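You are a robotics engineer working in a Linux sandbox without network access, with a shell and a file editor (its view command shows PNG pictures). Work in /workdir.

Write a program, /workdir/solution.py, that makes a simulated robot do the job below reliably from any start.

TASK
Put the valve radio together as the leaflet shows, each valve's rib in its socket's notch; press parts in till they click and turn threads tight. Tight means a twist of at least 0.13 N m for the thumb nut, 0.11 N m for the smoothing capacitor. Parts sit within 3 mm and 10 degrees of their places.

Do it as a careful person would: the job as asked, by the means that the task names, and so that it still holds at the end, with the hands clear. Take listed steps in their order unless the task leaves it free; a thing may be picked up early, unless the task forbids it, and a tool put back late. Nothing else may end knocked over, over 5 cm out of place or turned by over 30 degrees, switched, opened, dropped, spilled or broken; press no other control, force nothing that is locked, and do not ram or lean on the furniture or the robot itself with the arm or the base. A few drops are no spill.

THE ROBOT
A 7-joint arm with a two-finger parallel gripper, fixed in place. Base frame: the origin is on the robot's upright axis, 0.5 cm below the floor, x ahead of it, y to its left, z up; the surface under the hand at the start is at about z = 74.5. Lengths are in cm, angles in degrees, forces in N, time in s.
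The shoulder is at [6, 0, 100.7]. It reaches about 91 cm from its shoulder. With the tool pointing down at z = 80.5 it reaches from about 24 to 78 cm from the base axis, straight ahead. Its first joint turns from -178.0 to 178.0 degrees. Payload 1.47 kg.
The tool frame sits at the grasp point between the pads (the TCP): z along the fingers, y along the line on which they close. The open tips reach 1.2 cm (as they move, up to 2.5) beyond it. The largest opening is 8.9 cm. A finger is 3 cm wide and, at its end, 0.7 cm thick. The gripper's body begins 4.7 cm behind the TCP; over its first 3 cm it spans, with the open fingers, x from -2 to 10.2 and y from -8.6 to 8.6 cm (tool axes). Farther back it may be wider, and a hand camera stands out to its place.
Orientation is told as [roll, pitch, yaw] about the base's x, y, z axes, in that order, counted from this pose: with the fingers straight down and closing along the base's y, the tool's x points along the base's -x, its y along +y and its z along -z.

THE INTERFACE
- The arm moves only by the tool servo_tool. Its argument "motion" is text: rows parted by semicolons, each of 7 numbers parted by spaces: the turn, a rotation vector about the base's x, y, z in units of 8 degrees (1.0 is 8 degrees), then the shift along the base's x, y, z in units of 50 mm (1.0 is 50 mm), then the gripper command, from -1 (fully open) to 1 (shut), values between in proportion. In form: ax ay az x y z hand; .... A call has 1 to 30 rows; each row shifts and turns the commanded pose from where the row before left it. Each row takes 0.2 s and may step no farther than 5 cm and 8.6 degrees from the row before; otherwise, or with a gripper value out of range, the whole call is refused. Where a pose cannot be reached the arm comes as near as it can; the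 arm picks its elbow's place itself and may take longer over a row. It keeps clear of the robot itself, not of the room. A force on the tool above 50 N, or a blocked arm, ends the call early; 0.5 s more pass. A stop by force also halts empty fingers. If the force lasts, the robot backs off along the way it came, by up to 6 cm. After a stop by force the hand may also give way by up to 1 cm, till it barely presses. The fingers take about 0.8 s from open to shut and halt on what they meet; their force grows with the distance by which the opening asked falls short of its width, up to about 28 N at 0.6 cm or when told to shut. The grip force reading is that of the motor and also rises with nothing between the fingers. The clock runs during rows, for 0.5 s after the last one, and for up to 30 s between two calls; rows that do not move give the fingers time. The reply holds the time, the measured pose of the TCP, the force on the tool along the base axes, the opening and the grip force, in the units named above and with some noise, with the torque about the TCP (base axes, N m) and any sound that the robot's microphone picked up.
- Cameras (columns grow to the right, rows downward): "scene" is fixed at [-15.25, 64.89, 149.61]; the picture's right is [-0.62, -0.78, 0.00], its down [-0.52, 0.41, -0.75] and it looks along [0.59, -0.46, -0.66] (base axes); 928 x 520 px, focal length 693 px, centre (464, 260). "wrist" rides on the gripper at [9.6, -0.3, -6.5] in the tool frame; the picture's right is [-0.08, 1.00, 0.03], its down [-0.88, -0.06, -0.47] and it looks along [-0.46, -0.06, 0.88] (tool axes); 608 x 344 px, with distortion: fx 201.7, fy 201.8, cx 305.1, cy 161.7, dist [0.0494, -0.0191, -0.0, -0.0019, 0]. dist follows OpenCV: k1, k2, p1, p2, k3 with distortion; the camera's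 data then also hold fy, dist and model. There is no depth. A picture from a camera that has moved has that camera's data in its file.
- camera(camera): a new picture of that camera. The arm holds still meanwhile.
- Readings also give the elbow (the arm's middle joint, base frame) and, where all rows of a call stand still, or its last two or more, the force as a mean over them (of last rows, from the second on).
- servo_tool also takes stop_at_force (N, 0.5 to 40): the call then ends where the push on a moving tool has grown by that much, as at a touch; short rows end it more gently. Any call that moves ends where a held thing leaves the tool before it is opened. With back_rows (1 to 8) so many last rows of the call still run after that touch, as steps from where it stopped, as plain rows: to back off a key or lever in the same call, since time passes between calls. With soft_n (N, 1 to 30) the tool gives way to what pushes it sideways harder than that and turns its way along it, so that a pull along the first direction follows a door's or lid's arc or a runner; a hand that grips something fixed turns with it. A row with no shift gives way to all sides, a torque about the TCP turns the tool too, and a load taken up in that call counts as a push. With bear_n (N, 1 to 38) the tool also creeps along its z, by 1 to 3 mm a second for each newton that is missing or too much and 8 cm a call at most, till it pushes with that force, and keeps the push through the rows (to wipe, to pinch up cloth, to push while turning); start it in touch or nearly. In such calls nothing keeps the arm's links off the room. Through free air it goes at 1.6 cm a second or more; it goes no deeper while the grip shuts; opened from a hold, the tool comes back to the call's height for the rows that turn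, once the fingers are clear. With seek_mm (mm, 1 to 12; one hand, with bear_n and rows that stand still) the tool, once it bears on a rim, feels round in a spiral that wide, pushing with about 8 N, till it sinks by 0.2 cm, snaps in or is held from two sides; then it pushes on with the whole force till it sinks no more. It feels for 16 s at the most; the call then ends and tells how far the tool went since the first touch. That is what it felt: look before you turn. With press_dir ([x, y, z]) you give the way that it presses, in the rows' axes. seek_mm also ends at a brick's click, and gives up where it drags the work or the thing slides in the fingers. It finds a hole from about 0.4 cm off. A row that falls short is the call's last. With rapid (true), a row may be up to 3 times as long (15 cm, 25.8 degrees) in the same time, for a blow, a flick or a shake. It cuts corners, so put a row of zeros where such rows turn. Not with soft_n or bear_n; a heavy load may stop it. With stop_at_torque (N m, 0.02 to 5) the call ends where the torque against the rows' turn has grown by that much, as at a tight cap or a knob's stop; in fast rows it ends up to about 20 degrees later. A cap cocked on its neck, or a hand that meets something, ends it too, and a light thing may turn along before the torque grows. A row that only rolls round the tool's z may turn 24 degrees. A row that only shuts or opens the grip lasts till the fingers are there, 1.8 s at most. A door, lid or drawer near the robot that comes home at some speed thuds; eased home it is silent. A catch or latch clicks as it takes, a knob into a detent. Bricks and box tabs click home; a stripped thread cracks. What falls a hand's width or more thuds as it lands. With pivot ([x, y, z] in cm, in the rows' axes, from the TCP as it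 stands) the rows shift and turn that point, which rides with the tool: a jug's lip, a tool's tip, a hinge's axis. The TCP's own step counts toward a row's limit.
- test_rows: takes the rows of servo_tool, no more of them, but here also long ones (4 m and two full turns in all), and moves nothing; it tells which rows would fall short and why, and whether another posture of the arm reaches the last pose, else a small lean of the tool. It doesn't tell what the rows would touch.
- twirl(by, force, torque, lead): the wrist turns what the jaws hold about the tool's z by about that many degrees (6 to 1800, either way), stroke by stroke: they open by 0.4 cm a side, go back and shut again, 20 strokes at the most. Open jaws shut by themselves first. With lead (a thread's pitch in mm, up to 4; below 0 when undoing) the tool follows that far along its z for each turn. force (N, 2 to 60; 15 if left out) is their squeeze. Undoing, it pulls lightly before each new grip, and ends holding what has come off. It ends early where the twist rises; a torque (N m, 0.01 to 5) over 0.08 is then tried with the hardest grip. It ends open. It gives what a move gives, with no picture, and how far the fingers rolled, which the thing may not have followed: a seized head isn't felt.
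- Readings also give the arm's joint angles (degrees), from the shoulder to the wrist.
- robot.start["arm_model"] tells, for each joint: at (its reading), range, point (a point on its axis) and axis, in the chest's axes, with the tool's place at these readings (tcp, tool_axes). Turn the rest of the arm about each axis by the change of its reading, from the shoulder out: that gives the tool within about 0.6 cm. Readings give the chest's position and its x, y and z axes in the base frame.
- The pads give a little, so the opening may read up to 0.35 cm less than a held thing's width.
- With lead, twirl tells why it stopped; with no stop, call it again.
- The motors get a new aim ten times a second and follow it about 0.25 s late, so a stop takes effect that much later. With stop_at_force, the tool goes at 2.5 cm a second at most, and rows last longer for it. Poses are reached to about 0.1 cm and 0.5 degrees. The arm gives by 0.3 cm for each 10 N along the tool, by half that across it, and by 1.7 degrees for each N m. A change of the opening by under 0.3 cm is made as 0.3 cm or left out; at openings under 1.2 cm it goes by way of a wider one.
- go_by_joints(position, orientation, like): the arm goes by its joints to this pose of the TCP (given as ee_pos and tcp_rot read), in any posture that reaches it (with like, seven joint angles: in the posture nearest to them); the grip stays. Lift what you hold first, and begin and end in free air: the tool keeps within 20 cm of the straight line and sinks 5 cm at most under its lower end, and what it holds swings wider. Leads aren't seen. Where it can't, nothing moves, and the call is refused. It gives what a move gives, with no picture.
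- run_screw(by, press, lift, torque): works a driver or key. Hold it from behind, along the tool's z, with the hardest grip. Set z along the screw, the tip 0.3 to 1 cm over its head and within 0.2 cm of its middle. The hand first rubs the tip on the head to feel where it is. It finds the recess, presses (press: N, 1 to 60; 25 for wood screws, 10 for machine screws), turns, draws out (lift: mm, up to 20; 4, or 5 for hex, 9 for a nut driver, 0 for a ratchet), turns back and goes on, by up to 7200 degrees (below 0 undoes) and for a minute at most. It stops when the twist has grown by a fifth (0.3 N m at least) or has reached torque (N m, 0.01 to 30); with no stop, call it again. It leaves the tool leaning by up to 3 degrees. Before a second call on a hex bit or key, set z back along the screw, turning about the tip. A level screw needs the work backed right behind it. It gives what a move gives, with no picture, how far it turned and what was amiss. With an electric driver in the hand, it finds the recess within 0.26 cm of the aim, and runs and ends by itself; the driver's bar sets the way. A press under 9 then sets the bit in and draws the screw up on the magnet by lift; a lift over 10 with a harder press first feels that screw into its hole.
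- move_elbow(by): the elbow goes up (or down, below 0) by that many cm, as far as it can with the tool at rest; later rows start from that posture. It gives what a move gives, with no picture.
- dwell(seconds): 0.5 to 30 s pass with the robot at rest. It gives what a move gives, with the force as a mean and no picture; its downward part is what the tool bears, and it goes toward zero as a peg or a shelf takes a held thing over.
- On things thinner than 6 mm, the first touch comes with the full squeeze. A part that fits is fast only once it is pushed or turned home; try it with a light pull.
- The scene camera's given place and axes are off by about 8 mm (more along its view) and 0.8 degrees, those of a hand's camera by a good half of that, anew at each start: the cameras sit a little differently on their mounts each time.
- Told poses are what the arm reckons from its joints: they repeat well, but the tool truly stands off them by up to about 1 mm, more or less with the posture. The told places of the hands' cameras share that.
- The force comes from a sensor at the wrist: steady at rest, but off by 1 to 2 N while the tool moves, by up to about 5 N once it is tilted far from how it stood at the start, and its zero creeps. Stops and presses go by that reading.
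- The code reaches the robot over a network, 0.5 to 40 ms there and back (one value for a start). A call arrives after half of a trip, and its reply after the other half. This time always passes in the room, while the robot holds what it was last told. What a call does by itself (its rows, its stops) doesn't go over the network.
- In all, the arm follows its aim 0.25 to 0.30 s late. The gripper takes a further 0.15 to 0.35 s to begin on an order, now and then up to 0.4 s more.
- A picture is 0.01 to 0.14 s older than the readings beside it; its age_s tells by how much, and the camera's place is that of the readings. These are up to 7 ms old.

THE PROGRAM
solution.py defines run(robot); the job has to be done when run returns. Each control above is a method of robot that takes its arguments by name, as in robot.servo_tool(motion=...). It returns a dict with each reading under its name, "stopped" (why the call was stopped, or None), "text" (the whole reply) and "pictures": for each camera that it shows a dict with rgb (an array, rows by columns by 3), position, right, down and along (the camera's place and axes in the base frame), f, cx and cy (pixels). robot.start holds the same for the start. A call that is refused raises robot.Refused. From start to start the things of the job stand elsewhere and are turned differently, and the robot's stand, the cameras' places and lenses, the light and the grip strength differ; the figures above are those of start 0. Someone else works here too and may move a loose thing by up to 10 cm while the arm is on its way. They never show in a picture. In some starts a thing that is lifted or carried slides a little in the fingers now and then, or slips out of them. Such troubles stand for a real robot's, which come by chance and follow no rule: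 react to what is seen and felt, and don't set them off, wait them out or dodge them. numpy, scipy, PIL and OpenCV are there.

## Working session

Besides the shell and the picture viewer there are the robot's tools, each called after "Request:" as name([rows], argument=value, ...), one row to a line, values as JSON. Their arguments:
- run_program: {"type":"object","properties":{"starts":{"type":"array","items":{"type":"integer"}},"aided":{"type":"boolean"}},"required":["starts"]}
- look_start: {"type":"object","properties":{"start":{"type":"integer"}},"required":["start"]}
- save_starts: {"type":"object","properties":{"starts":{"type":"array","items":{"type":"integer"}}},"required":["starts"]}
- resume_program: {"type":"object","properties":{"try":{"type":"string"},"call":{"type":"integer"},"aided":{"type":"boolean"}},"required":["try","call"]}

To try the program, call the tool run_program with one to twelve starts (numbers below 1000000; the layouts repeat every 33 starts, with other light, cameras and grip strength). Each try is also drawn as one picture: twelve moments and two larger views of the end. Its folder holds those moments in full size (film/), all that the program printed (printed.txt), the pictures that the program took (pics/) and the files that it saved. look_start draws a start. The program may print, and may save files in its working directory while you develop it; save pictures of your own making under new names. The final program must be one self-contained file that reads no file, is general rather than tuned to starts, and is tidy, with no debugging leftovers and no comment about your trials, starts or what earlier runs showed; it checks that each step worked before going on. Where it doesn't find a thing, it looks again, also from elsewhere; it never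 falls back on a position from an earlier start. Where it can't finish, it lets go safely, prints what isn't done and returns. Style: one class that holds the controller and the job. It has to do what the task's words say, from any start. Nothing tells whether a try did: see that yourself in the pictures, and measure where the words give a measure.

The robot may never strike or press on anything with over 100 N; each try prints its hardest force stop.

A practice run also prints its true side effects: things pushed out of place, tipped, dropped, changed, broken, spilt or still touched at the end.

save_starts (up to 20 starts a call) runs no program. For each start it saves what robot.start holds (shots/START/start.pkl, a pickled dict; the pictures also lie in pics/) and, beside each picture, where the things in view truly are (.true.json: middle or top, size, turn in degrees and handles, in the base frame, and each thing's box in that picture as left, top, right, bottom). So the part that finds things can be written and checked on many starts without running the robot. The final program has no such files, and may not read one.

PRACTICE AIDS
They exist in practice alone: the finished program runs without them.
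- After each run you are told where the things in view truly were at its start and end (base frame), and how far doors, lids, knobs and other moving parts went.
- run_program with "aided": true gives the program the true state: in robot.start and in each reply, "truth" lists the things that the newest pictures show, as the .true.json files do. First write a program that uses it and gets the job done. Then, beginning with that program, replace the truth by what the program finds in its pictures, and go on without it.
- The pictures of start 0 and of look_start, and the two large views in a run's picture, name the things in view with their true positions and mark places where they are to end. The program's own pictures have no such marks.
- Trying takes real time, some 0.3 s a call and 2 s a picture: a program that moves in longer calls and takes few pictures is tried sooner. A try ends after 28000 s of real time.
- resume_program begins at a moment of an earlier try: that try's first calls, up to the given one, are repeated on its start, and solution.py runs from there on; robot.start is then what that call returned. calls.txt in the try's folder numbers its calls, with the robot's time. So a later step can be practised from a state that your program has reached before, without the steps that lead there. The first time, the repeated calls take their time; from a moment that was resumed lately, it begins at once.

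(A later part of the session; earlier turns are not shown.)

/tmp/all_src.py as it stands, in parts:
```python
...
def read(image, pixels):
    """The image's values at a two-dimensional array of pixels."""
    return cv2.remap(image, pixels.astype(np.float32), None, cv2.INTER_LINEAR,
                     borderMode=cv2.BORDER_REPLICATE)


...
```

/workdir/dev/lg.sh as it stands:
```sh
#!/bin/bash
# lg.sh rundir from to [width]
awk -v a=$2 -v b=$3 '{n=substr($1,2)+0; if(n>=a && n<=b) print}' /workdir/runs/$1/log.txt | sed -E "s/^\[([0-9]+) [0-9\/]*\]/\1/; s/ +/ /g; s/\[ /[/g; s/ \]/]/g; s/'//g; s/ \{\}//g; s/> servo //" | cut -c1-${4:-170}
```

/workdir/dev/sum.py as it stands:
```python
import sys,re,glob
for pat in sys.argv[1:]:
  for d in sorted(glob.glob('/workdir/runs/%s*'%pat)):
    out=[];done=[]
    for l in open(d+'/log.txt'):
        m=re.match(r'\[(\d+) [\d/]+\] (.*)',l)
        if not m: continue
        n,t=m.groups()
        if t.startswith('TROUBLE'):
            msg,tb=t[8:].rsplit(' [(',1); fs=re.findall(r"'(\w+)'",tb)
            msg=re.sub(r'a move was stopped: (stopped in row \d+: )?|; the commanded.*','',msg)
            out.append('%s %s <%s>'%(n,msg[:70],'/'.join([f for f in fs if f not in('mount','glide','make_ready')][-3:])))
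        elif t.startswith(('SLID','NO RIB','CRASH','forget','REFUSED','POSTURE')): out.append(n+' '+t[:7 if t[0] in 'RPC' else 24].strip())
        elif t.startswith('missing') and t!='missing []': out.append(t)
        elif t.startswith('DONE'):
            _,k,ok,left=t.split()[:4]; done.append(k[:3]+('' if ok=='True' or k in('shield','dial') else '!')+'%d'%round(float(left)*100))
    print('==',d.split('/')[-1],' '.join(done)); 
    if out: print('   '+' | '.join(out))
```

Request:
run_program(starts=[33,34,35,36,37,38,39,40,41,42,43,44], aided=true)

```text
start 33: the program ran to its end; ended at 2532 s after 1477 calls; force stops 0; side effects: none; picture: runs/016_start33/film.png
truly, at the start (base frame, cm): radio chassis middle [42.2, 9.7, 78.9], turned -102.0 degrees; round shield middle [54.5, 42.3, 77.6], turned -120.0 degrees; round shield middle [41.4, 45.3, 77.6], turned -58.0 degrees; dial plate middle [35.9, -29.9, 75.9], turned 14.0 degrees; grey radio valve middle [34.7, 36.2, 75.7], turned -137.0 degrees; grey radio valve middle [43.6, 35.2, 75.7], turned -140.0 degrees; red radio valve middle [66.9, 36.6, 75.8], turned 155.0 degrees; gold radio valve middle [59.4, 18.7, 76.0], turned 9.0 degrees; clear radio valve middle [57.5, 33.6, 76.1], turned -48.0 degrees; square coil can middle [25.2, 22.3, 75.9], turned 166.0 degrees; cream knob middle [27.2, -18.3, 75.4], turned -160.0 degrees; thumb nut middle [59.2, -1.2, 75.1], turned 54.0 degrees; square coil can middle [40.3, 54.6, 75.9], turned 178.0 degrees; cream knob middle [28.5, 36.8, 75.4], turned 80.0 degrees; thumb nut middle [28.2, 9.2, 75.1], turned -62.0 degrees; smoothing capacitor middle [49.9, -18.9, 76.3], turned -11.0 degrees
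truly, at the end (base frame, cm): radio chassis middle [42.2, 9.7, 78.9], turned -102.0 degrees; round shield middle [51.3, 22.0, 81.4], turned -102.0 degrees; round shield middle [50.0, 16.0, 81.4], turned 25.0 degrees; dial plate middle [37.2, 14.7, 81.7], turned -102.0 degrees; red radio valve middle [48.8, 10.1, 81.5], turned -101.0 degrees; gold radio valve middle [47.6, 4.1, 81.9], turned -102.0 degrees; clear radio valve middle [39.6, -2.7, 82.4], turned -96.0 degrees; square coil can middle [44.8, 20.2, 81.2], turned -12.0 degrees; cream knob middle [35.9, 8.3, 83.1], turned -102.0 degrees; thumb nut middle [41.2, -31.5, 75.1], turned 165.0 degrees; square coil can middle [43.6, 14.2, 81.2], turned 78.0 degrees; cream knob middle [38.5, 20.9, 83.1], turned 99.0 degrees; thumb nut middle [39.4, 25.3, 82.5], turned 98.0 degrees; smoothing capacitor middle [42.4, 8.3, 81.6], turned -102.0 degrees; voltage link middle [41.3, 3.1, 80.0], turned 78.0 degrees; cartridge fuse middle [33.5, -1.5, 79.5], turned -102.0 degrees
real 2076 cpu 191

start 34: the program ran to its end; ended at 2148 s after 1205 calls; force stops 0; side effects: none; picture: runs/016_start34/film.png
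truly, at the start (base frame, cm): radio chassis middle [54.0, 3.4, 79.1], turned -86.0 degrees; round shield middle [70.8, 14.1, 77.7], turned 140.0 degrees; round shield middle [66.4, 28.7, 77.7], turned -93.0 degrees; dial plate middle [62.0, -39.1, 76.0], turned 43.0 degrees; grey radio valve middle [70.4, 4.1, 75.7], turned -68.0 degrees; grey radio valve middle [45.6, 38.7, 75.7], turned -175.0 degrees; red radio valve middle [59.0, 32.7, 75.9], turned -77.0 degrees; gold radio valve middle [69.4, 37.9, 76.1], turned -149.0 degrees; clear radio valve middle [54.9, 48.8, 76.1], turned -30.0 degrees; square coil can middle [44.1, 25.1, 76.0], turned 69.0 degrees; cream knob middle [59.4, 27.2, 75.5], turned -33.0 degrees; thumb nut middle [40.3, 4.8, 75.1], turned 20.0 degrees; square coil can middle [71.5, 50.0, 76.0], turned -152.0 degrees; cream knob middle [45.6, 52.2, 75.5], turned -107.0 degrees; thumb nut middle [41.7, -23.9, 75.1], turned -62.0 degrees; smoothing capacitor middle [39.6, -14.8, 75.9], turned -57.0 degrees
truly, at the end (base frame, cm): radio chassis middle [54.0, 3.4, 79.1], turned -86.0 degrees; round shield middle [59.3, 17.8, 81.5], turned 154.0 degrees; round shield middle [59.8, 11.8, 81.5], turned -98.0 degrees; dial plate middle [47.8, 6.7, 81.9], turned -86.0 degrees; red radio valve middle [60.3, 5.6, 81.7], turned -86.0 degrees; gold radio valve middle [60.8, -0.5, 82.0], turned -89.0 degrees; clear radio valve middle [55.0, -9.4, 82.5], turned -86.0 degrees; cream knob middle [47.3, 13.2, 83.2], turned -18.0 degrees; square coil can middle [46.7, 38.2, 77.5], turned -142.0 degrees; cream knob middle [48.3, 0.3, 83.2], turned -173.0 degrees; thumb nut middle [48.6, -4.3, 82.7], turned 105.0 degrees; smoothing capacitor middle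 [54.6, 2.1, 81.7], turned 144.0 degrees; voltage link middle [55.0, -3.2, 80.1], turned -86.0 degrees; cartridge fuse middle [48.7, -10.0, 79.6], turned -86.0 degrees; parts block middle [53.7, -23.3, 75.8], turned -82.0 degrees; radio leaflet middle [88.8, 4.7, 87.0], turned -75.0 degrees
real 1897 cpu 120

start 35: the program ran to its end; ended at 1899 s after 1106 calls; force stops 0; side effects: none; picture: runs/016_start35/film.png
truly, at the start (base frame, cm): radio chassis middle [46.7, 3.9, 77.9], turned -110.0 degrees; round shield middle [65.3, 19.7, 76.6], turned 86.0 degrees; round shield middle [38.3, 32.5, 76.6], turned 105.0 degrees; dial plate middle [40.4, -32.4, 75.0], turned -4.0 degrees; grey radio valve middle [42.9, 45.5, 74.7], turned 104.0 degrees; grey radio valve middle [34.5, 23.2, 74.7], turned 21.0 degrees; red radio valve middle [54.5, 27.6, 74.8], turned 90.0 degrees; gold radio valve middle [31.3, 16.4, 75.0], turned 65.0 degrees; clear radio valve middle [63.8, 41.3, 75.1], turned -66.0 degrees; square coil can middle [44.0, 53.4, 74.9], turned 80.0 degrees; cream knob middle [28.7, 4.1, 74.4], turned 39.0 degrees; thumb nut middle [30.2, -1.0, 74.1], turned 30.0 degrees; square coil can middle [45.1, 31.4, 74.9], turned 68.0 degrees; cream knob middle [59.7, 31.8, 74.4], turned 141.0 degrees; thumb nut middle [26.6, -34.5, 74.1], turned -71.0 degrees; smoothing capacitor middle [58.8, -17.8, 74.8], turned 77.0 degrees
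truly, at the end (base frame, cm): radio chassis middle [46.7, 3.9, 77.9], turned -110.0 degrees; round shield middle [57.3, 14.4, 80.3], turned 56.0 degrees; round shield middle [55.1, 8.9, 80.3], turned 55.0 degrees; dial plate middle [42.6, 9.5, 80.6], turned -111.0 degrees; red radio valve middle [53.1, 3.3, 80.4], turned -108.0 degrees; gold radio valve middle [51.1, -2.2, 80.8], turned -111.0 degrees; clear radio valve middle [42.4, -7.7, 81.2], turned -105.0 degrees; square coil can middle [48.7, 8.1, 80.1], turned 160.0 degrees; cream knob middle [44.7, 15.3, 81.9], turned 29.0 degrees; thumb nut middle [30.2, -1.0, 74.1], turned 30.0 degrees; square coil can middle [50.7, 13.7, 80.1], turned -20.0 degrees; cream knob middle [40.4, 3.5, 81.9], turned 71.0 degrees; thumb nut middle [46.3, 19.5, 81.4], turned -43.0 degrees; smoothing capacitor middle [46.6, 2.6, 80.4], turned -168.0 degrees; voltage link middle [44.9, -2.3, 78.8], turned 70.0 degrees; cartridge fuse middle [36.6, -5.6, 78.4], turned -110.0 degrees
real 1671 cpu 113

start 36: the program ran to its end; ended at 2085 s after 1113 calls; force stops 0; side effects: none; picture: runs/016_start36/film.png
truly, at the start (base frame, cm): radio chassis middle [38.9, 15.9, 78.3], turned -79.0 degrees; round shield middle [28.0, 38.4, 77.0], turned 4.0 degrees; round shield middle [48.8, 60.8, 77.0], turned -79.0 degrees; dial plate middle [50.3, -17.9, 75.2], turned 21.0 degrees; grey radio valve middle [43.8, 52.8, 75.0], turned 20.0 degrees; grey radio valve middle [26.8, 58.4, 75.0], turned 96.0 degrees; red radio valve middle [30.8, 51.6, 75.2], turned 44.0 degrees; gold radio valve middle [22.3, 46.4, 75.4], turned -92.0 degrees; clear radio valve middle [18.5, 61.2, 75.4], turned 42.0 degrees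; square coil can middle [21.0, 17.0, 75.3], turned -171.0 degrees; cream knob middle [20.2, 37.7, 74.7], turned 48.0 degrees; thumb nut middle [33.4, -16.4, 74.4], turned -34.0 degrees; square coil can middle [39.2, 40.6, 75.3], turned 174.0 degrees; cream knob middle [23.0, 33.6, 74.7], turned -76.0 degrees; thumb nut middle [28.3, 2.0, 74.4], turned -54.0 degrees; smoothing capacitor middle [54.4, 8.5, 75.2], turned -72.0 degrees
truly, at the end (base frame, cm): radio chassis middle [38.8, 15.9, 78.3], turned -79.0 degrees; round shield middle [42.5, 30.7, 80.7], turned -16.0 degrees; round shield middle [43.6, 24.8, 80.7], turned -158.0 degrees; dial plate middle [32.4, 18.6, 81.1], turned -79.0 degrees; red radio valve middle [44.8, 18.8, 80.8], turned -80.0 degrees; gold radio valve middle [46.0, 12.9, 81.2], turned -80.0 degrees; clear radio valve middle [41.3, 3.6, 81.7], turned -78.0 degrees; square coil can middle [38.4, 20.7, 80.5], turned 101.0 degrees; cream knob middle [33.6, 12.2, 82.4], turned -10.0 degrees; square coil can middle [37.3, 26.6, 80.5], turned 12.0 degrees; cream knob middle [31.2, 24.8, 82.4], turned -117.0 degrees; thumb nut middle [34.5, 7.8, 81.9], turned 84.0 degrees; smoothing capacitor middle [39.6, 14.7, 80.9], turned -144.0 degrees; voltage link middle [40.6, 9.6, 79.3], turned 101.0 degrees; cartridge fuse middle [35.2, 2.3, 78.8], turned -79.0 degrees; parts block middle [48.8, -7.3, 75.0], turned -72.0 degrees
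real 1923 cpu 108

start 37: the program ran to its end; ended at 1838 s after 1004 calls; force stops 0; side effects: none; picture: runs/016_start37/film.png
truly, at the start (base frame, cm): radio chassis middle [45.8, 9.8, 79.5], turned -95.0 degrees; round shield middle [53.6, 35.3, 78.1], turned 115.0 degrees; round shield middle [48.1, 60.5, 78.1], turned 134.0 degrees; dial plate middle [48.4, -29.3, 76.3], turned -178.0 degrees; grey radio valve middle [63.2, 25.4, 76.1], turned 156.0 degrees; grey radio valve middle [33.9, 34.1, 76.1], turned 138.0 degrees; red radio valve middle [40.9, 40.6, 76.2], turned -55.0 degrees; gold radio valve middle [61.7, 10.6, 76.4], turned 49.0 degrees; clear radio valve middle [36.2, 60.5, 76.5], turned -113.0 degrees; square coil can middle [60.3, 49.9, 76.3], turned 7.0 degrees; cream knob middle [51.7, 53.3, 75.8], turned -138.0 degrees; square coil can middle [55.1, 43.3, 76.3], turned -10.0 degrees; cream knob middle [47.4, 43.2, 75.8], turned -141.0 degrees; thumb nut middle [31.1, -7.3, 75.4], turned -82.0 degrees; smoothing capacitor middle [62.6, -0.2, 76.2], turned -118.0 degrees; voltage link middle [31.9, 7.6, 76.1], turned 16.0 degrees
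truly, at the end (base frame, cm): radio chassis middle [45.8, 9.8, 79.5], turned -95.0 degrees; round shield middle [53.7, 23.5, 82.0], turned 101.0 degrees; round shield middle [53.1, 17.2, 82.0], turned 58.0 degrees; dial plate middle [40.1, 14.2, 82.4], turned -95.0 degrees; red radio valve middle [52.6, 10.9, 82.1], turned -96.0 degrees; gold radio valve middle [52.0, 4.7, 82.5], turned -94.0 degrees; clear radio valve middle [44.6, -3.4, 83.0], turned -95.0 degrees; square coil can middle [46.7, 14.6, 81.8], turned -5.0 degrees; cream knob middle [39.5, 7.5, 83.8], turned 107.0 degrees; thumb nut middle [39.0, 2.8, 83.2], turned -89.0 degrees; square coil can middle [47.2, 20.9, 81.8], turned -4.0 degrees; cream knob middle [40.6, 20.9, 83.8], turned 164.0 degrees; thumb nut middle [41.0, 25.6, 83.2], turned 22.0 degrees; smoothing capacitor middle [46.1, 8.3, 82.2], turned 26.0 degrees; voltage link middle [45.7, 2.8, 80.5], turned -94.0 degrees; cartridge fuse middle [38.2, -2.9, 80.1], turned -95.0 degrees
real 1696 cpu 96

start 38: the program ran to its end; ended at 1957 s after 1056 calls; force stops 0; side effects: none; picture: runs/016_start38/film.png
truly, at the start (base frame, cm): radio chassis middle [46.0, -1.6, 78.0], turned -88.0 degrees; round shield middle [62.4, -0.1, 76.6], turned 103.0 degrees; round shield middle [71.3, 33.9, 76.6], turned -82.0 degrees; dial plate middle [46.5, -38.1, 74.9], turned -174.0 degrees; grey radio valve middle [52.1, 45.4, 74.6], turned 59.0 degrees; grey radio valve middle [51.4, 28.5, 74.6], turned -24.0 degrees; red radio valve middle [32.9, 26.6, 74.8], turned 173.0 degrees; gold radio valve middle [61.4, 28.0, 75.0], turned 74.0 degrees; clear radio valve middle [31.4, 15.9, 75.1], turned 12.0 degrees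; square coil can middle [42.5, 39.2, 74.9], turned -24.0 degrees; cream knob middle [45.7, 18.9, 74.3], turned 74.0 degrees; thumb nut middle [27.1, -41.9, 74.0], turned -83.0 degrees; square coil can middle [44.9, 29.6, 74.9], turned -37.0 degrees; cream knob middle [28.0, -32.7, 74.3], turned -171.0 degrees; thumb nut middle [52.0, 20.2, 74.0], turned -59.0 degrees; smoothing capacitor middle [27.7, -15.8, 74.8], turned -175.0 degrees
truly, at the end (base frame, cm): radio chassis middle [46.0, -1.6, 78.0], turned -88.0 degrees; round shield middle [52.2, 12.8, 80.5], turned 134.0 degrees; round shield middle [52.3, 6.6, 80.5], turned -130.0 degrees; dial plate middle [39.8, 2.1, 80.9], turned -89.0 degrees; red radio valve middle [52.6, 0.4, 80.6], turned -89.0 degrees; gold radio valve middle [52.8, -5.9, 81.1], turned -88.0 degrees; clear radio valve middle [46.4, -14.7, 81.5], turned -89.0 degrees; square coil can middle [46.3, 3.3, 80.3], turned 2.0 degrees; cream knob middle [40.0, -4.5, 82.3], turned -94.0 degrees; thumb nut middle [40.1, -9.2, 81.7], turned -53.0 degrees; square coil can middle [46.1, 9.6, 80.3], turned 2.0 degrees; cream knob middle [39.6, 8.8, 82.3], turned -123.0 degrees; thumb nut middle [39.5, 13.5, 81.7], turned -76.0 degrees; smoothing capacitor middle [46.5, -3.0, 80.7], turned -107.0 degrees; voltage link middle [46.7, -8.4, 79.0], turned 92.0 degrees; cartridge fuse middle [39.9, -15.1, 78.6], turned -88.0 degrees
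real 1807 cpu 101

start 39: the program ran to its end; ended at 1907 s after 1034 calls; force stops 0; side effects: none; picture: runs/016_start39/film.png
truly, at the start (base frame, cm): radio chassis middle [40.1, 14.7, 77.9], turned -84.0 degrees; round shield middle [21.8, 51.5, 76.5], turned -117.0 degrees; round shield middle [50.0, 62.0, 76.5], turned -95.0 degrees; dial plate middle [56.2, -23.8, 74.8], turned -169.0 degrees; grey radio valve middle [61.3, 20.3, 74.6], turned 33.0 degrees; grey radio valve middle [30.4, 61.8, 74.6], turned 125.0 degrees; red radio valve middle [54.8, 45.1, 74.7], turned -35.0 degrees; gold radio valve middle [23.5, 21.1, 74.9], turned 157.0 degrees; clear radio valve middle [37.8, 41.9, 75.0], turned 160.0 degrees; square coil can middle [60.0, 37.5, 74.8], turned 29.0 degrees; cream knob middle [27.4, 42.9, 74.2], turned 167.0 degrees; thumb nut middle [28.3, 35.1, 73.9], turned -132.0 degrees; square coil can middle [59.9, 56.0, 74.8], turned 157.0 degrees; cream knob middle [61.9, 13.3, 74.2], turned -79.0 degrees; thumb nut middle [57.3, 4.3, 73.9], turned -170.0 degrees; smoothing capacitor middle [63.7, -12.2, 74.7], turned -142.0 degrees
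truly, at the end (base frame, cm): radio chassis middle [40.1, 14.7, 77.9], turned -84.0 degrees; round shield middle [45.1, 29.3, 80.4], turned -140.0 degrees; round shield middle [45.7, 23.1, 80.4], turned 160.0 degrees; dial plate middle [33.7, 18.0, 80.7], turned -84.0 degrees; red radio valve middle [46.4, 17.0, 80.5], turned -87.0 degrees; gold radio valve middle [47.0, 10.9, 80.9], turned -90.0 degrees; clear radio valve middle [41.4, 1.8, 81.3], turned -86.0 degrees; square coil can middle [39.4, 25.6, 80.1], turned 96.0 degrees; cream knob middle [34.4, 11.4, 82.0], turned 103.0 degrees; square coil can middle [40.1, 19.5, 80.1], turned 6.0 degrees; thumb nut middle [34.9, 6.8, 81.5], turned -100.0 degrees; smoothing capacitor middle [40.7, 13.4, 80.5], turned -13.0 degrees; voltage link middle [41.2, 8.0, 78.9], turned 96.0 degrees; cartridge fuse middle [35.1, 1.1, 78.4], turned -84.0 degrees; parts block middle [46.3, -11.7, 74.6], turned -72.0 degrees; dial rest middle [55.8, -23.5, 74.0], turned -16.0 degrees
real 1815 cpu 106

start 40: the program ran to its end; ended at 175 s after 96 calls; force stops 0; side effects: none; picture: runs/016_start40/film.png
truly, at the start (base frame, cm): radio chassis middle [34.7, 35.0, 78.8], turned -37.0 degrees; round shield middle [42.4, 46.7, 77.4], turned 103.0 degrees; round shield middle [3.8, 66.0, 77.4], turned 116.0 degrees; dial plate middle [62.8, 2.8, 75.7], turned 59.0 degrees; grey radio valve middle [17.3, 51.2, 75.5], turned 107.0 degrees; grey radio valve middle [25.4, 82.0, 75.4], turned 99.0 degrees; red radio valve middle [0.9, 50.1, 75.6], turned 61.0 degrees; gold radio valve middle [34.5, 65.3, 75.8], turned -41.0 degrees; clear radio valve middle [12.4, 73.3, 75.8], turned 50.0 degrees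; square coil can middle [18.5, 29.3, 75.7], turned 31.0 degrees; cream knob middle [62.4, 28.0, 75.2], turned 121.0 degrees; thumb nut middle [-1.1, 58.6, 74.9], turned -3.0 degrees; square coil can middle [22.7, 60.6, 75.7], turned 21.0 degrees; cream knob middle [13.2, 58.0, 75.2], turned -180.0 degrees; thumb nut middle [57.8, 27.2, 74.9], turned 43.0 degrees; smoothing capacitor middle [30.5, 14.1, 75.6], turned 78.0 degrees
truly, at the end (base frame, cm): radio chassis middle [34.7, 35.0, 78.8], turned -37.0 degrees; round shield middle [42.4, 46.7, 77.4], turned 103.0 degrees; round shield middle [3.8, 66.0, 77.4], turned 116.0 degrees; dial plate middle [62.8, 2.8, 75.7], turned 59.0 degrees; grey radio valve middle [17.3, 51.2, 75.5], turned 107.0 degrees; grey radio valve middle [25.4, 82.0, 75.4], turned 99.0 degrees; red radio valve middle [0.9, 50.1, 75.6], turned 61.0 degrees; gold radio valve middle [34.5, 65.3, 75.8], turned -41.0 degrees; clear radio valve middle [12.4, 73.3, 75.8], turned 50.0 degrees; square coil can middle [18.5, 29.3, 75.7], turned 31.0 degrees; cream knob middle [62.4, 28.0, 75.2], turned 121.0 degrees; thumb nut middle [-1.1, 58.6, 74.9], turned -3.0 degrees; square coil can middle [22.7, 60.6, 75.7], turned 21.0 degrees; cream knob middle [13.2, 58.0, 75.2], turned -180.0 degrees; thumb nut middle [57.8, 27.2, 74.9], turned 43.0 degrees; smoothing capacitor middle [30.5, 14.1, 75.6], turned 78.0 degrees
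CRASH
real 316 cpu 56

start 41: the program ran to its end; ended at 1973 s after 1075 calls; force stops 0; side effects: none; picture: runs/016_start41/film.png
truly, at the start (base frame, cm): radio chassis middle [29.8, 38.4, 79.8], turned -59.0 degrees; round shield middle [10.6, 77.5, 78.3], turned -64.0 degrees; round shield middle [32.4, 70.8, 78.3], turned -136.0 degrees; dial plate middle [52.7, 7.0, 76.4], turned 34.0 degrees; grey radio valve middle [41.5, 51.4, 76.3], turned -87.0 degrees; grey radio valve middle [-0.1, 68.8, 76.3], turned 3.0 degrees; red radio valve middle [11.5, 66.0, 76.4], turned 31.0 degrees; gold radio valve middle [10.7, 41.7, 76.6], turned -19.0 degrees; clear radio valve middle [21.5, 78.1, 76.7], turned -37.0 degrees; square coil can middle [45.5, 44.6, 76.5], turned 56.0 degrees; cream knob middle [22.5, 61.7, 75.9], turned 156.0 degrees; thumb nut middle [16.5, 33.7, 75.6], turned -107.0 degrees; square coil can middle [6.0, 57.1, 76.5], turned 0.0 degrees; cream knob middle [36.2, 61.9, 75.9], turned -130.0 degrees; thumb nut middle [31.8, 10.3, 75.6], turned -100.0 degrees; smoothing capacitor middle [50.2, 36.9, 76.4], turned -18.0 degrees
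truly, at the end (base frame, cm): radio chassis middle [29.8, 38.4, 79.8], turned -59.0 degrees; round shield middle [31.6, 49.2, 82.4], turned -123.0 degrees; round shield middle [28.3, 54.8, 82.4], turned 167.0 degrees; dial plate middle [22.3, 38.6, 82.8], turned -60.0 degrees; grey radio valve middle [31.5, 49.1, 82.0], turned -60.0 degrees; red radio valve middle [34.9, 43.5, 82.6], turned -61.0 degrees; gold radio valve middle [38.3, 37.9, 83.0], turned -61.0 degrees; clear radio valve middle [36.8, 26.6, 83.5], turned -58.0 degrees; square coil can middle [24.3, 48.7, 82.2], turned 120.0 degrees; cream knob middle [18.7, 44.7, 84.2], turned 156.0 degrees; thumb nut middle [16.2, 49.0, 83.7], turned 58.0 degrees; square coil can middle [27.7, 43.1, 82.2], turned 120.0 degrees; cream knob middle [25.8, 32.7, 84.2], turned 169.0 degrees; thumb nut middle [28.3, 28.5, 83.7], turned 1.0 degrees; smoothing capacitor middle [31.0, 37.4, 82.6], turned -165.0 degrees; voltage link middle [33.9, 32.5, 80.9], turned -59.0 degrees
real 1797 cpu 111

start 42: the program ran to its end; ended at 2065 s after 1363 calls; force stops 1, the hardest at 94 N; side effects: none; picture: runs/016_start42/film.png
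truly, at the start (base frame, cm): radio chassis middle [43.1, 5.9, 78.8], turned -92.0 degrees; round shield middle [37.8, 44.4, 77.4], turned 147.0 degrees; round shield middle [53.7, 49.6, 77.4], turned -169.0 degrees; dial plate middle [51.7, -33.1, 75.5], turned -164.0 degrees; grey radio valve middle [27.9, 14.6, 75.3], turned -101.0 degrees; grey radio valve middle [46.4, 39.9, 75.3], turned 14.0 degrees; red radio valve middle [68.3, 37.8, 75.4], turned 95.0 degrees; gold radio valve middle [59.3, 30.3, 75.7], turned -179.0 degrees; clear radio valve middle [59.3, 19.4, 75.8], turned -97.0 degrees; square coil can middle [50.5, 29.5, 75.5], turned -4.0 degrees; cream knob middle [31.7, 27.5, 75.0], turned 15.0 degrees; thumb nut middle [29.6, -9.6, 74.6], turned -118.0 degrees; square coil can middle [38.7, 30.1, 75.5], turned -147.0 degrees; cream knob middle [31.5, 34.5, 75.0], turned -124.0 degrees; thumb nut middle [40.8, -42.1, 74.6], turned -75.0 degrees; smoothing capacitor middle [29.2, -20.0, 75.4], turned -79.0 degrees
truly, at the end (base frame, cm): radio chassis middle [43.2, 6.0, 78.8], turned -92.0 degrees; round shield middle [37.8, 44.4, 77.4], turned 147.0 degrees; round shield middle [53.7, 49.6, 77.4], turned -169.0 degrees; dial plate middle [51.7, -33.1, 75.5], turned -164.0 degrees; grey radio valve middle [28.5, 11.7, 75.3], turned -46.0 degrees; grey radio valve middle [46.4, 39.9, 75.3], turned 14.0 degrees; red radio valve middle [68.3, 37.8, 75.4], turned 95.0 degrees; gold radio valve middle [59.3, 30.3, 75.7], turned -179.0 degrees; clear radio valve middle [59.3, 19.4, 75.8], turned -97.0 degrees; square coil can middle [50.5, 29.5, 75.5], turned -4.0 degrees; cream knob middle [31.7, 27.5, 75.0], turned 15.0 degrees; thumb nut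 middle [29.2, -9.2, 74.6], turned -111.0 degrees; square coil can middle [38.7, 30.1, 75.5], turned -147.0 degrees; cream knob middle [31.5, 34.5, 75.0], turned -124.0 degrees; thumb nut middle [40.8, -42.1, 74.6], turned -75.0 degrees; smoothing capacitor middle [29.2, -20.0, 75.4], turned -79.0 degrees
real 1518 cpu 215

start 43: the program ran to its end; ended at 2185 s after 1214 calls; force stops 0; side effects: none; picture: runs/016_start43/film.png
truly, at the start (base frame, cm): radio chassis middle [49.4, -29.0, 79.5], turned -128.0 degrees; round shield middle [46.4, -9.9, 78.1], turned -48.0 degrees; round shield middle [72.5, -5.1, 78.1], turned 165.0 degrees; dial plate middle [27.6, -60.3, 76.4], turned -30.0 degrees; grey radio valve middle [59.8, -5.5, 76.2], turned 67.0 degrees; grey radio valve middle [75.9, -10.8, 76.1], turned 151.0 degrees; red radio valve middle [78.8, 9.8, 76.3], turned 42.0 degrees; gold radio valve middle [70.6, -26.8, 76.5], turned -110.0 degrees; clear radio valve middle [87.8, -12.7, 76.6], turned 109.0 degrees; square coil can middle [66.4, -11.8, 76.4], turned -178.0 degrees; cream knob middle [81.3, -0.3, 75.9], turned 8.0 degrees; thumb nut middle [28.4, -49.7, 75.5], turned -38.0 degrees; square coil can middle [64.5, -0.8, 76.4], turned 157.0 degrees; cream knob middle [74.1, 2.2, 75.9], turned 76.0 degrees; thumb nut middle [33.2, -26.8, 75.5], turned 168.0 degrees; smoothing capacitor middle [29.3, -30.7, 76.3], turned 117.0 degrees
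truly, at the end (base frame, cm): radio chassis middle [49.3, -29.0, 79.5], turned -128.0 degrees; round shield middle [63.1, -21.9, 81.9], turned -34.0 degrees; round shield middle [59.3, -26.7, 81.9], turned 119.0 degrees; dial plate middle [47.1, -22.3, 82.3], turned -128.0 degrees; red radio valve middle [55.6, -31.6, 82.1], turned -129.0 degrees; gold radio valve middle [51.8, -36.4, 82.4], turned -127.0 degrees; clear radio valve middle [41.5, -39.1, 82.9], turned -129.0 degrees; square coil can middle [52.7, -25.5, 81.7], turned -39.0 degrees; cream knob middle [43.0, -27.4, 83.6], turned -100.0 degrees; thumb nut middle [40.2, -31.1, 83.1], turned 159.0 degrees; square coil can middle [56.4, -20.6, 81.7], turned 52.0 degrees; cream knob middle [51.0, -17.1, 83.6], turned 89.0 degrees; thumb nut middle [53.8, -13.5, 83.1], turned 30.0 degrees; smoothing capacitor middle [48.9, -30.3, 82.1], turned -82.0 degrees; voltage link middle [45.6, -34.6, 80.5], turned 52.0 degrees; cartridge fuse middle [36.4, -35.3, 80.0], turned -128.0 degrees
real 1973 cpu 138

start 44: the program ran to its end; ended at 1867 s after 1007 calls; force stops 0; side effects: pressed on the robot itself with the arm or base; picture: runs/016_start44/film.png
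truly, at the start (base frame, cm): radio chassis middle [37.7, 18.6, 79.4], turned -88.0 degrees; round shield middle [43.6, 66.0, 78.1], turned 137.0 degrees; round shield middle [29.3, 62.6, 78.1], turned -81.0 degrees; dial plate middle [41.6, -22.5, 76.4], turned 17.0 degrees; grey radio valve middle [54.7, 33.1, 77.7], turned -38.0 degrees; grey radio valve middle [63.1, 46.3, 76.1], turned 96.0 degrees; red radio valve middle [58.6, 39.8, 76.2], turned 71.0 degrees; gold radio valve middle [55.2, 61.7, 76.4], turned 130.0 degrees; clear radio valve middle [42.6, 41.6, 76.5], turned -83.0 degrees; square coil can middle [49.7, 50.8, 76.3], turned -169.0 degrees; cream knob middle [33.7, -15.4, 75.8], turned -95.0 degrees; thumb nut middle [34.0, 42.7, 75.5], turned -92.0 degrees; square coil can middle [39.6, 54.3, 76.3], turned -92.0 degrees; cream knob middle [32.1, -7.4, 75.8], turned -2.0 degrees; thumb nut middle [34.9, 52.3, 75.5], turned 109.0 degrees; smoothing capacitor middle [56.2, 21.6, 76.2], turned 87.0 degrees
truly, at the end (base frame, cm): radio chassis middle [37.7, 18.7, 79.4], turned -88.0 degrees; round shield middle [43.9, 26.7, 81.9], turned 69.0 degrees; round shield middle [43.7, 32.9, 81.9], turned -108.0 degrees; dial plate middle [31.7, 22.3, 82.2], turned -88.0 degrees; red radio valve middle [44.1, 20.6, 82.0], turned -87.0 degrees; gold radio valve middle [44.4, 14.5, 82.4], turned -89.0 degrees; clear radio valve middle [38.2, 5.8, 82.9], turned -85.0 degrees; square coil can middle [38.0, 23.5, 81.7], turned -178.0 degrees; cream knob middle [33.7, -15.4, 75.8], turned -95.0 degrees; thumb nut middle [31.2, 33.4, 83.0], turned 178.0 degrees; square coil can middle [37.8, 29.6, 81.7], turned 2.0 degrees; cream knob middle [32.1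, -7.4, 75.8], turned -2.0 degrees; thumb nut middle [32.0, 11.2, 83.1], turned -18.0 degrees; smoothing capacitor middle [38.2, 17.3, 82.1], turned 40.0 degrees; voltage link middle [38.4, 12.0, 80.4], turned 92.0 degrees; cartridge fuse middle [31.8, 5.5, 80.0], turned -88.0 degrees
CRASH
real 1726 cpu 113
```

```bash
cd /workdir; python3 dev/sum.py 016 | cut -c1-1500; tail -22 runs/016_start40/log.txt | cut -c1-160
```

```text
== 016_start33 gre19 gre18 red10 gol13 cle30 shi5 shi7 can15 can12 cap13 fus5 plu22 dia3 nut4 kno6 kno8
   325 the held thing left the tool <travel> | 479 the held thing left the tool <travel> | 791 REFUSED | 828 the held thing left the tool <put_down/travel> | 1045 the held thing left the tool <travel> | 1175 the nut does not stay as it is put <> | 1279 the fingers met something beside the nut <take> | 1403 the fingers met something beside the nut <take>
== 016_start34 gre19 gre17 red10 gol11 cle26 shi1 shi1 cap7 fus-12 plu19 dia0 nut3 nut0 kno3 kno3
   635 the fingers met something beside the can <take> | 655 a move fell short <put_down> | 694 the fingers met something beside the can <take> | 764 the can was not found <locate> | 832 the can was not found <locate>
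== 016_start35 gre21 gre20 red14 gol14 cle28 shi8 shi5 can14 can15 cap11 fus6 plu24 dia6 nut8 kno9 kno9
   958 the fingers met something beside the nut <take> | 980 the fingers met something beside the nut <take> | 1003 the fingers met something beside the nut <take> | 1025 the fingers met something beside the nut <take>
== 016_start36 gre8 gre8 red3 gol5 cle18 shi-3 shi-3 can4 can3 cap3 fus-4 plu13 dia-5 nut!7 nut-3 kno-2 kno-1
   900 the fingers met something beside the nut <take> | 969 the fingers met something beside the nut <take> | 986 the fingers met something beside the nut <take>
== 016_start37 gre11 gre13 red6 gol8 cle20 shi-3 shi-2 can7 can8 cap7 fus-13 plu15 dia-2 nut1 nut-1 kno1 kno-2
   844 the nut has been moved <take>
== 016_start38 gre12 gre13 red2 gol9 cle25 shi-2 shi0 can5 can5 cap3 fus-4 plu14 dia-4 nut-1 nut-3 kno-1 kno-3
   360 REFUSED | 361 REFUSED | 362 a move fell short <take/travel/swing> | 374 REFUSED | 375 REFUSED | 376 a move fell short <take/travel/swing> | 388 REFUSED | 389 REFUSED | 392 the clear has been moved <take> | 405 REFUSED | 406 POSTURE | 412 POSTURE | 460 SLID
== 016_start39 gre9 gre14 red7 gol8 cle23 shi-2 shi-2 can5 can4 cap5 fus-1 plu18 dia-2 nut-2 nut1 kno-1 kno1
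   307 SLID
== 016_start40 
   96 CRASH T
== 016_start41 gre7 gre11 red3 gol3 cle18 shi-5 shi-5 can2 can2 cap0 fus-7 plu13 dia-5 nut-2 nut-7 kno-4 kno-4
   219 SLID | 660 zero-size array to reduction operation minimum which has no identity <take/_amin> | 673 zero-size array to reduction operation minimum which has no identity <take/_amin> | 936 the fingers met something beside the nut <take> | 954 the fingers met something beside the nut <take>
== 016_start42 
   105 the grey has been moved <take> | 123 the fingers met something beside the grey <take> | 142 the fingers met something beside the grey <take> | 161 the fingers met something beside the grey <take> | 178 the grey has been moved <take> | 240 the fingers met something beside the grey <take> | 292 REFUSED | 296 the fingers met something beside the grey <take> | 299 the force on the tool passed its limit at 94 N (the readings are from  <travel/swing/swing> | 315 the red has been moved <take> | 332 the fingers met something beside the red <take> | 349 the fingers met something beside the red <take> | 366 the fingers met something beside the red <take> | 384 the gold has been moved <take> | 400 the fingers met something beside the gold <take> | 416 the fingers met something beside the gold <take> | 432 the fingers met something beside the gold <take> | 486 the clear has been moved <take> | 503 there is no way to grip the clear <> | 520 there is no way to grip the clear <> | 532 there is no way to grip the clear <> | 583 the shield was not found <locate> | 628 the shield was not found <locate> | 639 the fingers met something beside the can <take> | 655 the fingers met something beside the can <take> | 671 the fingers met something beside the can <take> | 688 the fingers met something beside the can <take> | 704 the fingers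 met something beside the can <take> | 721 the fingers met something beside the can <take> | 752 the fingers met something beside the can <take> | 768 the fin
== 016_start43 gre16 gre16 red9 gol12 cle26 shi1 shi3 can10 can9 cap11 fus1 plu18 dia1 nut1 nut3 kno4 kno4
   missing ['capacitor', 'nut'] | 509 the clear has been moved <take> | 524 the clear has been moved <take> | 862 SLID
== 016_start44 gre15 gre14 red7 gol9 cle22 shi2 shi3 can12 can10 cap7 fus2 plu18 dia1 nut2
   314 the held thing left the tool <put_down/travel> | 991 a move fell short <let_go> | 993 REFUSED | 994 a move fell short <look_at/travel/swing> | 996 REFUSED | 997 a move fell short <look_at/travel/swing> | 999 REFUSED | 1000 a move fell short <look_at/travel/swing> | 1002 REFUSED | 1003 CRASH T
[96 175/316] CRASH Traceback (most recent call last):
  File "solution.py", line 1878, in run
    try: b.build()
         ~~~~~~~^^
  File "solution.py", line 1821, in build
    self.survey()
    ~~~~~~~~~~~^^
  File "solution.py", line 1309, in survey
    self.take_stock(pictures, self.chassis.pose[:3, 3], 64)
    ~~~~~~~~~~~~~~~^^^^^^^^^^^^^^^^^^^^^^^^^^^^^^^^^^^^^^^^
  File "solution.py", line 1270, in take_stock
    guess = self.close_look(guess)
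  File "solution.py", line 1285, in close_look
    pictures = self.close_views(guess)
  File "solution.py", line 1280, in close_views
    return [self.look_at(middle, away, bearing, slant) for slant in (32, -32)]
            ~~~~~~~~~~~~^^^^^^^^^^^^^^^^^^^^^^^^^^^^^^
  File "solution.py", line 1072, in look_at
    raise RuntimeError("no place to look from")
RuntimeError: no place to look from

[96 175/316] end
```

```bash
cd /workdir && dev/lg.sh 016_start35 945 982; python3 - <<'E'
import re
def show(run,a,b,w=900):
    s='\n'+open('/workdir/runs/%s/replies.txt'%run).read()
    for n in range(a,b+1):
        i=s.index('\n%d '%n); j=s.index('\n%d '%(n+1))
        blk=s[i:j]; blk=re.sub(r'\n ?(chest|elbow|truth|t:|grasp).*','',blk); 
        head,rest=blk[1:].split('\n',1)
        print(head[:130],'...',head[-30:],head.count(';')+1); print('   ',rest.replace('\n',' | ')[:w])
show('016_start35',956,958,600)
E
```

```text
945 top at 0.08
946 DONE nut True 0.08
953 look nut [(-1.0, 0.33, 79)] [46.56 -38.12 74.24] 
953 plan nut 24.53 lean 0.17 0.17 to [44.8 -38.28 74.37] 79.83
957 last look 0.16 [-0.08 0.]
958 TROUBLE the fingers met something beside the nut [(mount, 1779), (make_ready, 1681), (take, 1605)]
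963 chassis 0.48 0.89 [-0.01 -0.01] 0.04
969 look nut [(0.7, 0.54, 68)] [42.71 -34.25 74.35] 
975 look nut [(0.77, 0.5, 84)] [48.53 -34.61 74.2] 
975 plan nut 25.3 lean 5.51 5.51 to [46.91 -37.86 74.38] 84.49
979 last look 0.19 [-0.17 -0.02]
980 TROUBLE the fingers met something beside the nut [(mount, 1779), (make_ready, 1681), (take, 1605)]Traceback (most recent call last):
  File "<stdin>", line 9, in <module>
  File "<stdin>", line 5, in show
ValueError: substring not found
```

```bash
cd /workdir && cat > dev/rp.py <<'E'
import re,sys
def show(run,ns,w=900):
    s='\n'+open('/workdir/runs/%s/replies.txt'%run).read()
    for n in ns:
        i=s.find('\n%d '%n)
        if i<0: continue
        m=re.search(r'\n\d+ \w+ \{',s[i+3:]); blk=s[i:i+3+m.start()] if m else s[i:]
        blk=re.sub(r'\n ?(chest|elbow|truth|t:|grasp|joints allow|torque|mean force).*','',blk)
        head,rest=blk[1:].split('\n',1)
        rows=re.search(r"'motion': '(.*?)'",head)
        if rows:
            import numpy as np
            R=np.array([[float(x) for x in r.split()] for r in rows.group(1).split(';')]); head='%d %d rows turn %s shift %s jaw %.2f %s'%(n,len(R),np.round(R[:,:3].sum(0)*8,0),np.round(R[:,3:6].sum(0)*5,1),R[-1,6],head[rows.end():])
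        else: head=re.sub(r'(\.\d)\d+',r'\1',head)
        print(head[:220]); print('   ',re.sub(r' +',' ',rest.replace('\n',' | ').replace(',',''))[:w])
if __name__=='__main__':
    run=sys.argv[1].replace('_','_start'); w=int(sys.argv[3]) if len(sys.argv)>3 else 400
    for part in sys.argv[2].split(','):
        a=list(map(int,part.split('-'))); show(run,range(a[0],a[-1]+1),w)
E
python3 dev/rp.py 016_35 958; grep -h "stock nut\|look nut" runs/016_start35/log.txt | head; for r in 33 36 37 41; do echo; grep -h "stock nut\|look nut\|TROUBLE.*nut" runs/016_start$r/log.txt | cut -c1-90; done
```

```text
958 8 rows turn [ 0.  0. -0.] shift [-0.  0. -3.] jaw 0.30 , 'stop_at_force': 6.0} 
    ee_pos: [47.32 -38.5 77.32] | tcp_rot: [-0.1 0.2 156.0] | force: [0.3 0.2 1.2] | opening: 3.1 | joint angles: [-43.1 32.9 0.1 105.5 0.2 41.5 -19.2] | stopped in row 8: the force on the tool changed by as much as was asked; the commanded pose now lies on the row's line as far along as the tool got
[103 158/251] stock nut 0.7 [ 26.69 -34.42  73.99] 0.0
[115 189/308] look nut [(-1.0, 0.37, 83)] [ 35.2  -27.44  74.21] 
[115 189/308] stock nut 0.37 [ 35.2  -27.44  74.21] 83.38
[873 1424/1217] look nut [(-1.0, 0.3, 78)] [ 35.23 -27.42  74.29] 
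[888 1444/1231] look nut [(0.33, 0.22, 0)] [ 48.68 -34.8   74.16] 
[894 1454/1237] look nut [(0.32, 0.19, 0)] [ 46.46 -38.02  74.17] 
[901 1466/1243] look nut [(0.49, 0.23, 0)] [ 35.01 -27.3   74.16] 
[901 1466/1244] stock nut 0.52 [ 46.57 -38.14  74.29] 88.03
[908 1478/1252] look nut [(0.42, 0.56, 0)] [ 26.72 -34.42  74.06] 
[953 1666/1468] look nut [(-1.0, 0.33, 79)] [ 46.56 -38.12  74.24] 

[84 135/257] stock nut 0.58 [28.3   9.27 75.  ] 0.0
[84 135/257] stock nut 0.6 [59.34 -1.2  75.02] 0.0
[993 1611/1337] look nut [(0.43, 0.59, 0)] [28.26  9.21 74.99] 
[1037 1836/1575] look nut [(0.32, 0.41, 0)] [59.27 -1.24 74.98] 
[1060 1865/1594] stock nut 0.73 [58.26  1.99 75.26] 89.2
[1067 1878/1602] look nut [(0.49, 0.36, 90)] [58.22  1.98 75.31] 
[1085 1912/1631] look nut [(0.52, 0.39, 89)] [ 54.72 -27.81  75.29] 
[1103 1945/1657] look nut [(-1.0, 0.42, 89)] [ 52.17 -27.94  75.29] 
[1121 1975/1682] look nut [(0.51, 0.4, 89)] [ 52.19 -30.33  75.3 ] 
[1139 2006/1706] look nut [(0.59, 0.45, 89)] [ 52.15 -27.77  75.29] 
[1157 2036/1730] look nut [(0.59, 0.39, 84)] [ 42.47 -26.95  75.35] 
[1163 2044/1735] look nut [(0.59, 0.39, 89)] [ 47.26 -30.38  75.32] 
[1175 2067/1754] TROUBLE the nut does not stay as it is put [('mount', 1779), ('make_ready
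[1186 2082/1762] look nut [(0.59, 0.45, 89)] [ 47.16 -32.86  75.28] 
[1205 2114/1785] look nut [(0.26, 0.26, 0)] [ 49.64 -32.91  75.22] 
[1214 2124/1791] stock nut 0.64 [ 49.66 -32.94  75.3 ] 90.02
[1220 2133/1796] look nut [(-1.0, 0.43, 90)] [ 49.65 -32.89  75.28] 
[1239 2165/1820] look nut [(0.57, 0.41, 89)] [ 47.34 -32.79  75.27] 
[1258 2197/1843] look nut [(0.49, 0.32, 112)] [ 45.18 -32.96  75.4 ] 
[1267 2208/1850] stock nut 0.67 [ 45.12 -32.94  75.34] 89.99
[1274 2217/1855] look nut [(0.58, 0.41, 89)] [ 45.13 -32.96  75.28] 
[1279 2228/1864] TROUBLE the fingers met something beside the nut [('mount', 1779), ('make
[1291 2244/1872] look nut [(0.65, 0.51, 89)] [ 45.14 -32.97  75.29] 
[1310 2273/1893] look nut [(0.68, 0.4, 88)] [ 40.4  -32.12  75.2 ] 
[1316 2283/1899] look nut [(0.68, 0.71, 89)] [ 40.43 -32.05  75.3 ] 
[1334 2316/1921] look nut [(0.62, 0.34, 95)] [ 42.34 -26.87  75.35] 
[1340 2325/1925] look nut [(0.66, 0.61, 89)] [ 42.31 -32.89  75.27] 
[1358 2356/1947] look nut [(0.52, 0.33, 101)] [ 43.12 -30.51  75.32] 
[1367 2371/1955] stock nut 0.65 [ 42.33 -35.25  75.37] 91.92
[1374 2381/1960] look nut [(0.54, 0.46, 89)] [ 42.32 -35.22  75.28] 
[1392 2416/1984] look nut [(0.65, 0.51, 85)] [ 42.38 -26.72  75.39] 
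[1398 2424/1989] look nut [(0.43, 0.51, 0)] [ 41.19 -31.52  74.98] 
[1403 2430/1992] TROUBLE the fingers met something beside the nut [('mount', 1782), ('take

[86 139/215] stock nut 0.53 [ 33.41 -16.41  74.48] 0.0
[104 175/282] look nut [(0.28, 0.33, 0)] [28.33  2.04 74.48] 
[110 189/309] look nut [(0.29, 0.29, 0)] [28.36  2.04 74.51] 
[116 195/316] look nut [(0.48, 0.61, 0)] [28.37  2.07 74.52] 
[122 206/327] look nut [(0.29, 0.33, 0)] [28.35  2.04 74.49] 
[122 206/327] stock nut 0.33 [28.35  2.04 74.49] 0.0
[876 1442/1268] look nut [(0.29, 0.35, 0)] [28.34  2.05 74.46] 
[895 1484/1303] look nut [(0.37, 0.49, 0)] [ 46.34 -21.7   74.43] 
[900 1489/1307] TROUBLE the fingers met something beside the nut [('mount', 1782), ('take'
[912 1508/1318] look nut [(0.56, 0.69, 0)] [ 33.42 -16.42  74.47] 
[964 1712/1521] look nut [(0.38, 0.55, 0)] [ 46.34 -21.72  74.45] 
[969 1718/1525] TROUBLE the fingers met something beside the nut [('mount', 1782), ('take'
[981 1738/1536] look nut [(0.44, 0.58, 0)] [ 46.36 -21.72  74.45] 
[986 1744/1540] TROUBLE the fingers met something beside the nut [('mount', 1782), ('take'
[998 1762/1550] look nut [(0.38, 0.52, 0)] [ 46.35 -21.7   74.41] 

[86 132/220] stock nut 0.56 [ 58.33 -13.01  75.45] 0.0
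[93 149/265] look nut [(0.38, 0.51, 0)] [31.14 -7.25 75.43] 
[93 149/265] stock nut 0.51 [31.14 -7.25 75.43] 0.0
[840 1372/1213] look nut [(0.53, 0.56, 0)] [31.16 -7.25 75.45] 
[844 1376/1216] TROUBLE the nut has been moved [('mount', 1782), ('take', 1603)]
[857 1396/1227] look nut [(0.37, 0.65, 0)] [29.73  0.08 75.45] 
[867 1412/1235] look nut [(0.52, 0.61, 0)] [29.77  0.08 75.41] 
[906 1583/1415] look nut [(0.46, 0.5, 0)] [ 58.28 -12.97  75.46] 

[85 128/264] stock nut 0.61 [31.78 10.3  75.68] 0.0
[85 128/264] stock nut 0.6 [16.59 33.67 75.65] 0.0
[891 1477/1282] look nut [(0.52, 0.53, 0)] [16.56 33.63 75.61] 
[931 1652/1467] look nut [(0.63, 0.61, 0)] [31.79 10.27 75.61] 
[936 1658/1472] TROUBLE the fingers met something beside the nut [('mount', 1782), ('take'
[949 1680/1485] look nut [(0.65, 0.68, 0)] [31.81 10.26 75.64] 
[954 1687/1489] TROUBLE the fingers met something beside the nut [('mount', 1782), ('take'
[967 1707/1501] look nut [(0.55, 0.65, 0)] [31.82 10.27 75.58] 
```

```bash
cd /workdir && python3 dev/rp.py 016_36 898,900,969,986,1003; python3 dev/rp.py 016_41 934,936,954,972;python3 dev/rp.py 016_33 1403; dev/lg.sh 016_start36 895 900; dev/lg.sh 016_start41 931 936
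```

```text
898 1 rows turn [0. 0. 0.] shift [0. 0. 0.] jaw 0.29 } 
    ee_pos: [46.38 -21.68 79.63] | tcp_rot: [0.4 0.1 59.6] | force: [0.2 0.7 0.3] | opening: 3.16 | joint angles: [-22.8 14.3 -5.4 130.4 2.1 35.8 90.7]
900 8 rows turn [-0. -0.  0.] shift [-0. -0. -3.] jaw 0.29 , 'stop_at_force': 6.0} 
    ee_pos: [46.39 -21.74 77.46] | tcp_rot: [0.0 0.0 60.1] | force: [0.5 0.4 0.4] | opening: 3.16 | joint angles: [-25.2 17.1 -3.0 131.1 1.8 31.8 90.4] | stopped in row 8: the force on the tool changed by as much as was asked; the commanded pose now lies on the row's line as far along as the tool got
969 8 rows turn [ 0. -0.  0.] shift [-0.  0. -3.] jaw 0.29 , 'stop_at_force': 6.0} 
    ee_pos: [46.46 -21.8 77.46] | tcp_rot: [0.0 0.1 59.8] | force: [0.0 0.4 0.3] | opening: 3.16 | joint angles: [-25.4 17.3 -2.9 130.9 1.4 31.9 91.0] | stopped in row 8: the force on the tool changed by as much as was asked; the commanded pose now lies on the row's line as far along as the tool got
986 8 rows turn [ 0. -0.  0.] shift [ 0. -0. -3.] jaw 0.29 , 'stop_at_force': 6.0} 
    ee_pos: [46.39 -21.77 77.44] | tcp_rot: [0.1 -0.2 80.1] | force: [-0.1 0.5 0.1] | opening: 3.2 | joint angles: [-26.9 17.2 -1.4 130.9 1.0 32.1 70.8] | stopped in row 8: the force on the tool changed by as much as was asked; the commanded pose now lies on the row's line as far along as the tool got
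1003 8 rows turn [ 0. -0. -0.] shift [ 0. -0. -3.] jaw 0.29 , 'stop_at_force': 6.0} 
    ee_pos: [46.41 -21.73 76.7] | tcp_rot: [0.1 0.1 40.1] | force: [-0.1 0.3 0.1] | opening: 3.2 | joint angles: [-21.0 18.4 -7.0 131.0 4.2 30.9 108.6] | stopped in row 8: the force on the tool changed by as much as was asked; the commanded pose now lies on the row's line as far along as the tool got
934 1 rows turn [0. 0. 0.] shift [0. 0. 0.] jaw 0.25 } 
    ee_pos: [31.75 10.31 80.72] | tcp_rot: [0.1 0.0 119.9] | force: [0.5 0.9 0.8] | opening: 3.28 | joint angles: [22.5 -19.5 -0.7 166.8 -0.5 32.8 82.3]
936 8 rows turn [ 0. -0.  0.] shift [ 0. -0. -3.] jaw 0.25 , 'stop_at_force': 6.0} 
    ee_pos: [31.81 10.32 78.26] | tcp_rot: [0.0 0.0 119.9] | force: [0.3 0.1 2.1] | opening: 3.28 | joint angles: [22.3 -13.3 -0.6 167.5 -0.3 25.8 82.1] | stopped in row 8: the force on the tool changed by as much as was asked; the commanded pose now lies on the row's line as far along as the tool got
954 8 rows turn [-0. -0. -0.] shift [ 0. -0. -3.] jaw 0.25 , 'stop_at_force': 6.0} 
    ee_pos: [31.86 10.32 78.29] | tcp_rot: [0.1 -0.2 120.4] | force: [0.6 0.8 0.7] | opening: 3.28 | joint angles: [18.6 -13.3 3.5 167.4 2.2 26.0 79.7] | stopped in row 8: the force on the tool changed by as much as was asked; the commanded pose now lies on the row's line as far along as the tool got
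972 8 rows turn [ 0. -0.  0.] shift [ 0.  0. -3.] jaw 0.25 , 'stop_at_force': 6.0} 
    ee_pos: [31.82 10.25 77.78] | tcp_rot: [0.1 0.3 60.0] | force: [0.4 0.6 0.8] | opening: 3.28 | joint angles: [14.9 -12.0 7.8 167.5 3.7 24.8 139.2]
1403 8 rows turn [-0.  0.  0.] shift [-0. -0. -3.] jaw 0.29 , 'stop_at_force': 6.0} 
    ee_pos: [41.23 -31.59 78.16] | tcp_rot: [0.1 -0.3 0.0] | force: [0.2 -0.4 0.7] | opening: 3.15 | joint angles: [-36.3 18.2 -5.5 127.9 3.6 33.9 135.5] | stopped in row 8: the force on the tool changed by as much as was asked; the commanded pose now lies on the row's line as far along as the tool got
895 look nut [(0.37, 0.49, 0)] [46.34 -21.7 74.43] 
895 plan nut 2.13 lean 0.0 0.0 to [30.31 29.3 81.32] 0.0
899 last look 0.59 [-0. -0.03]
900 TROUBLE the fingers met something beside the nut [(mount, 1782), (take, 1605)]
931 look nut [(0.63, 0.61, 0)] [31.79 10.27 75.61] 
931 plan nut 3.09 lean 0.0 0.0 to [28.41 28.43 83.11] 0.0
935 last look 0.62 [0.03 0.05]
936 TROUBLE the fingers met something beside the nut [(mount, 1782), (take, 1605)]
```

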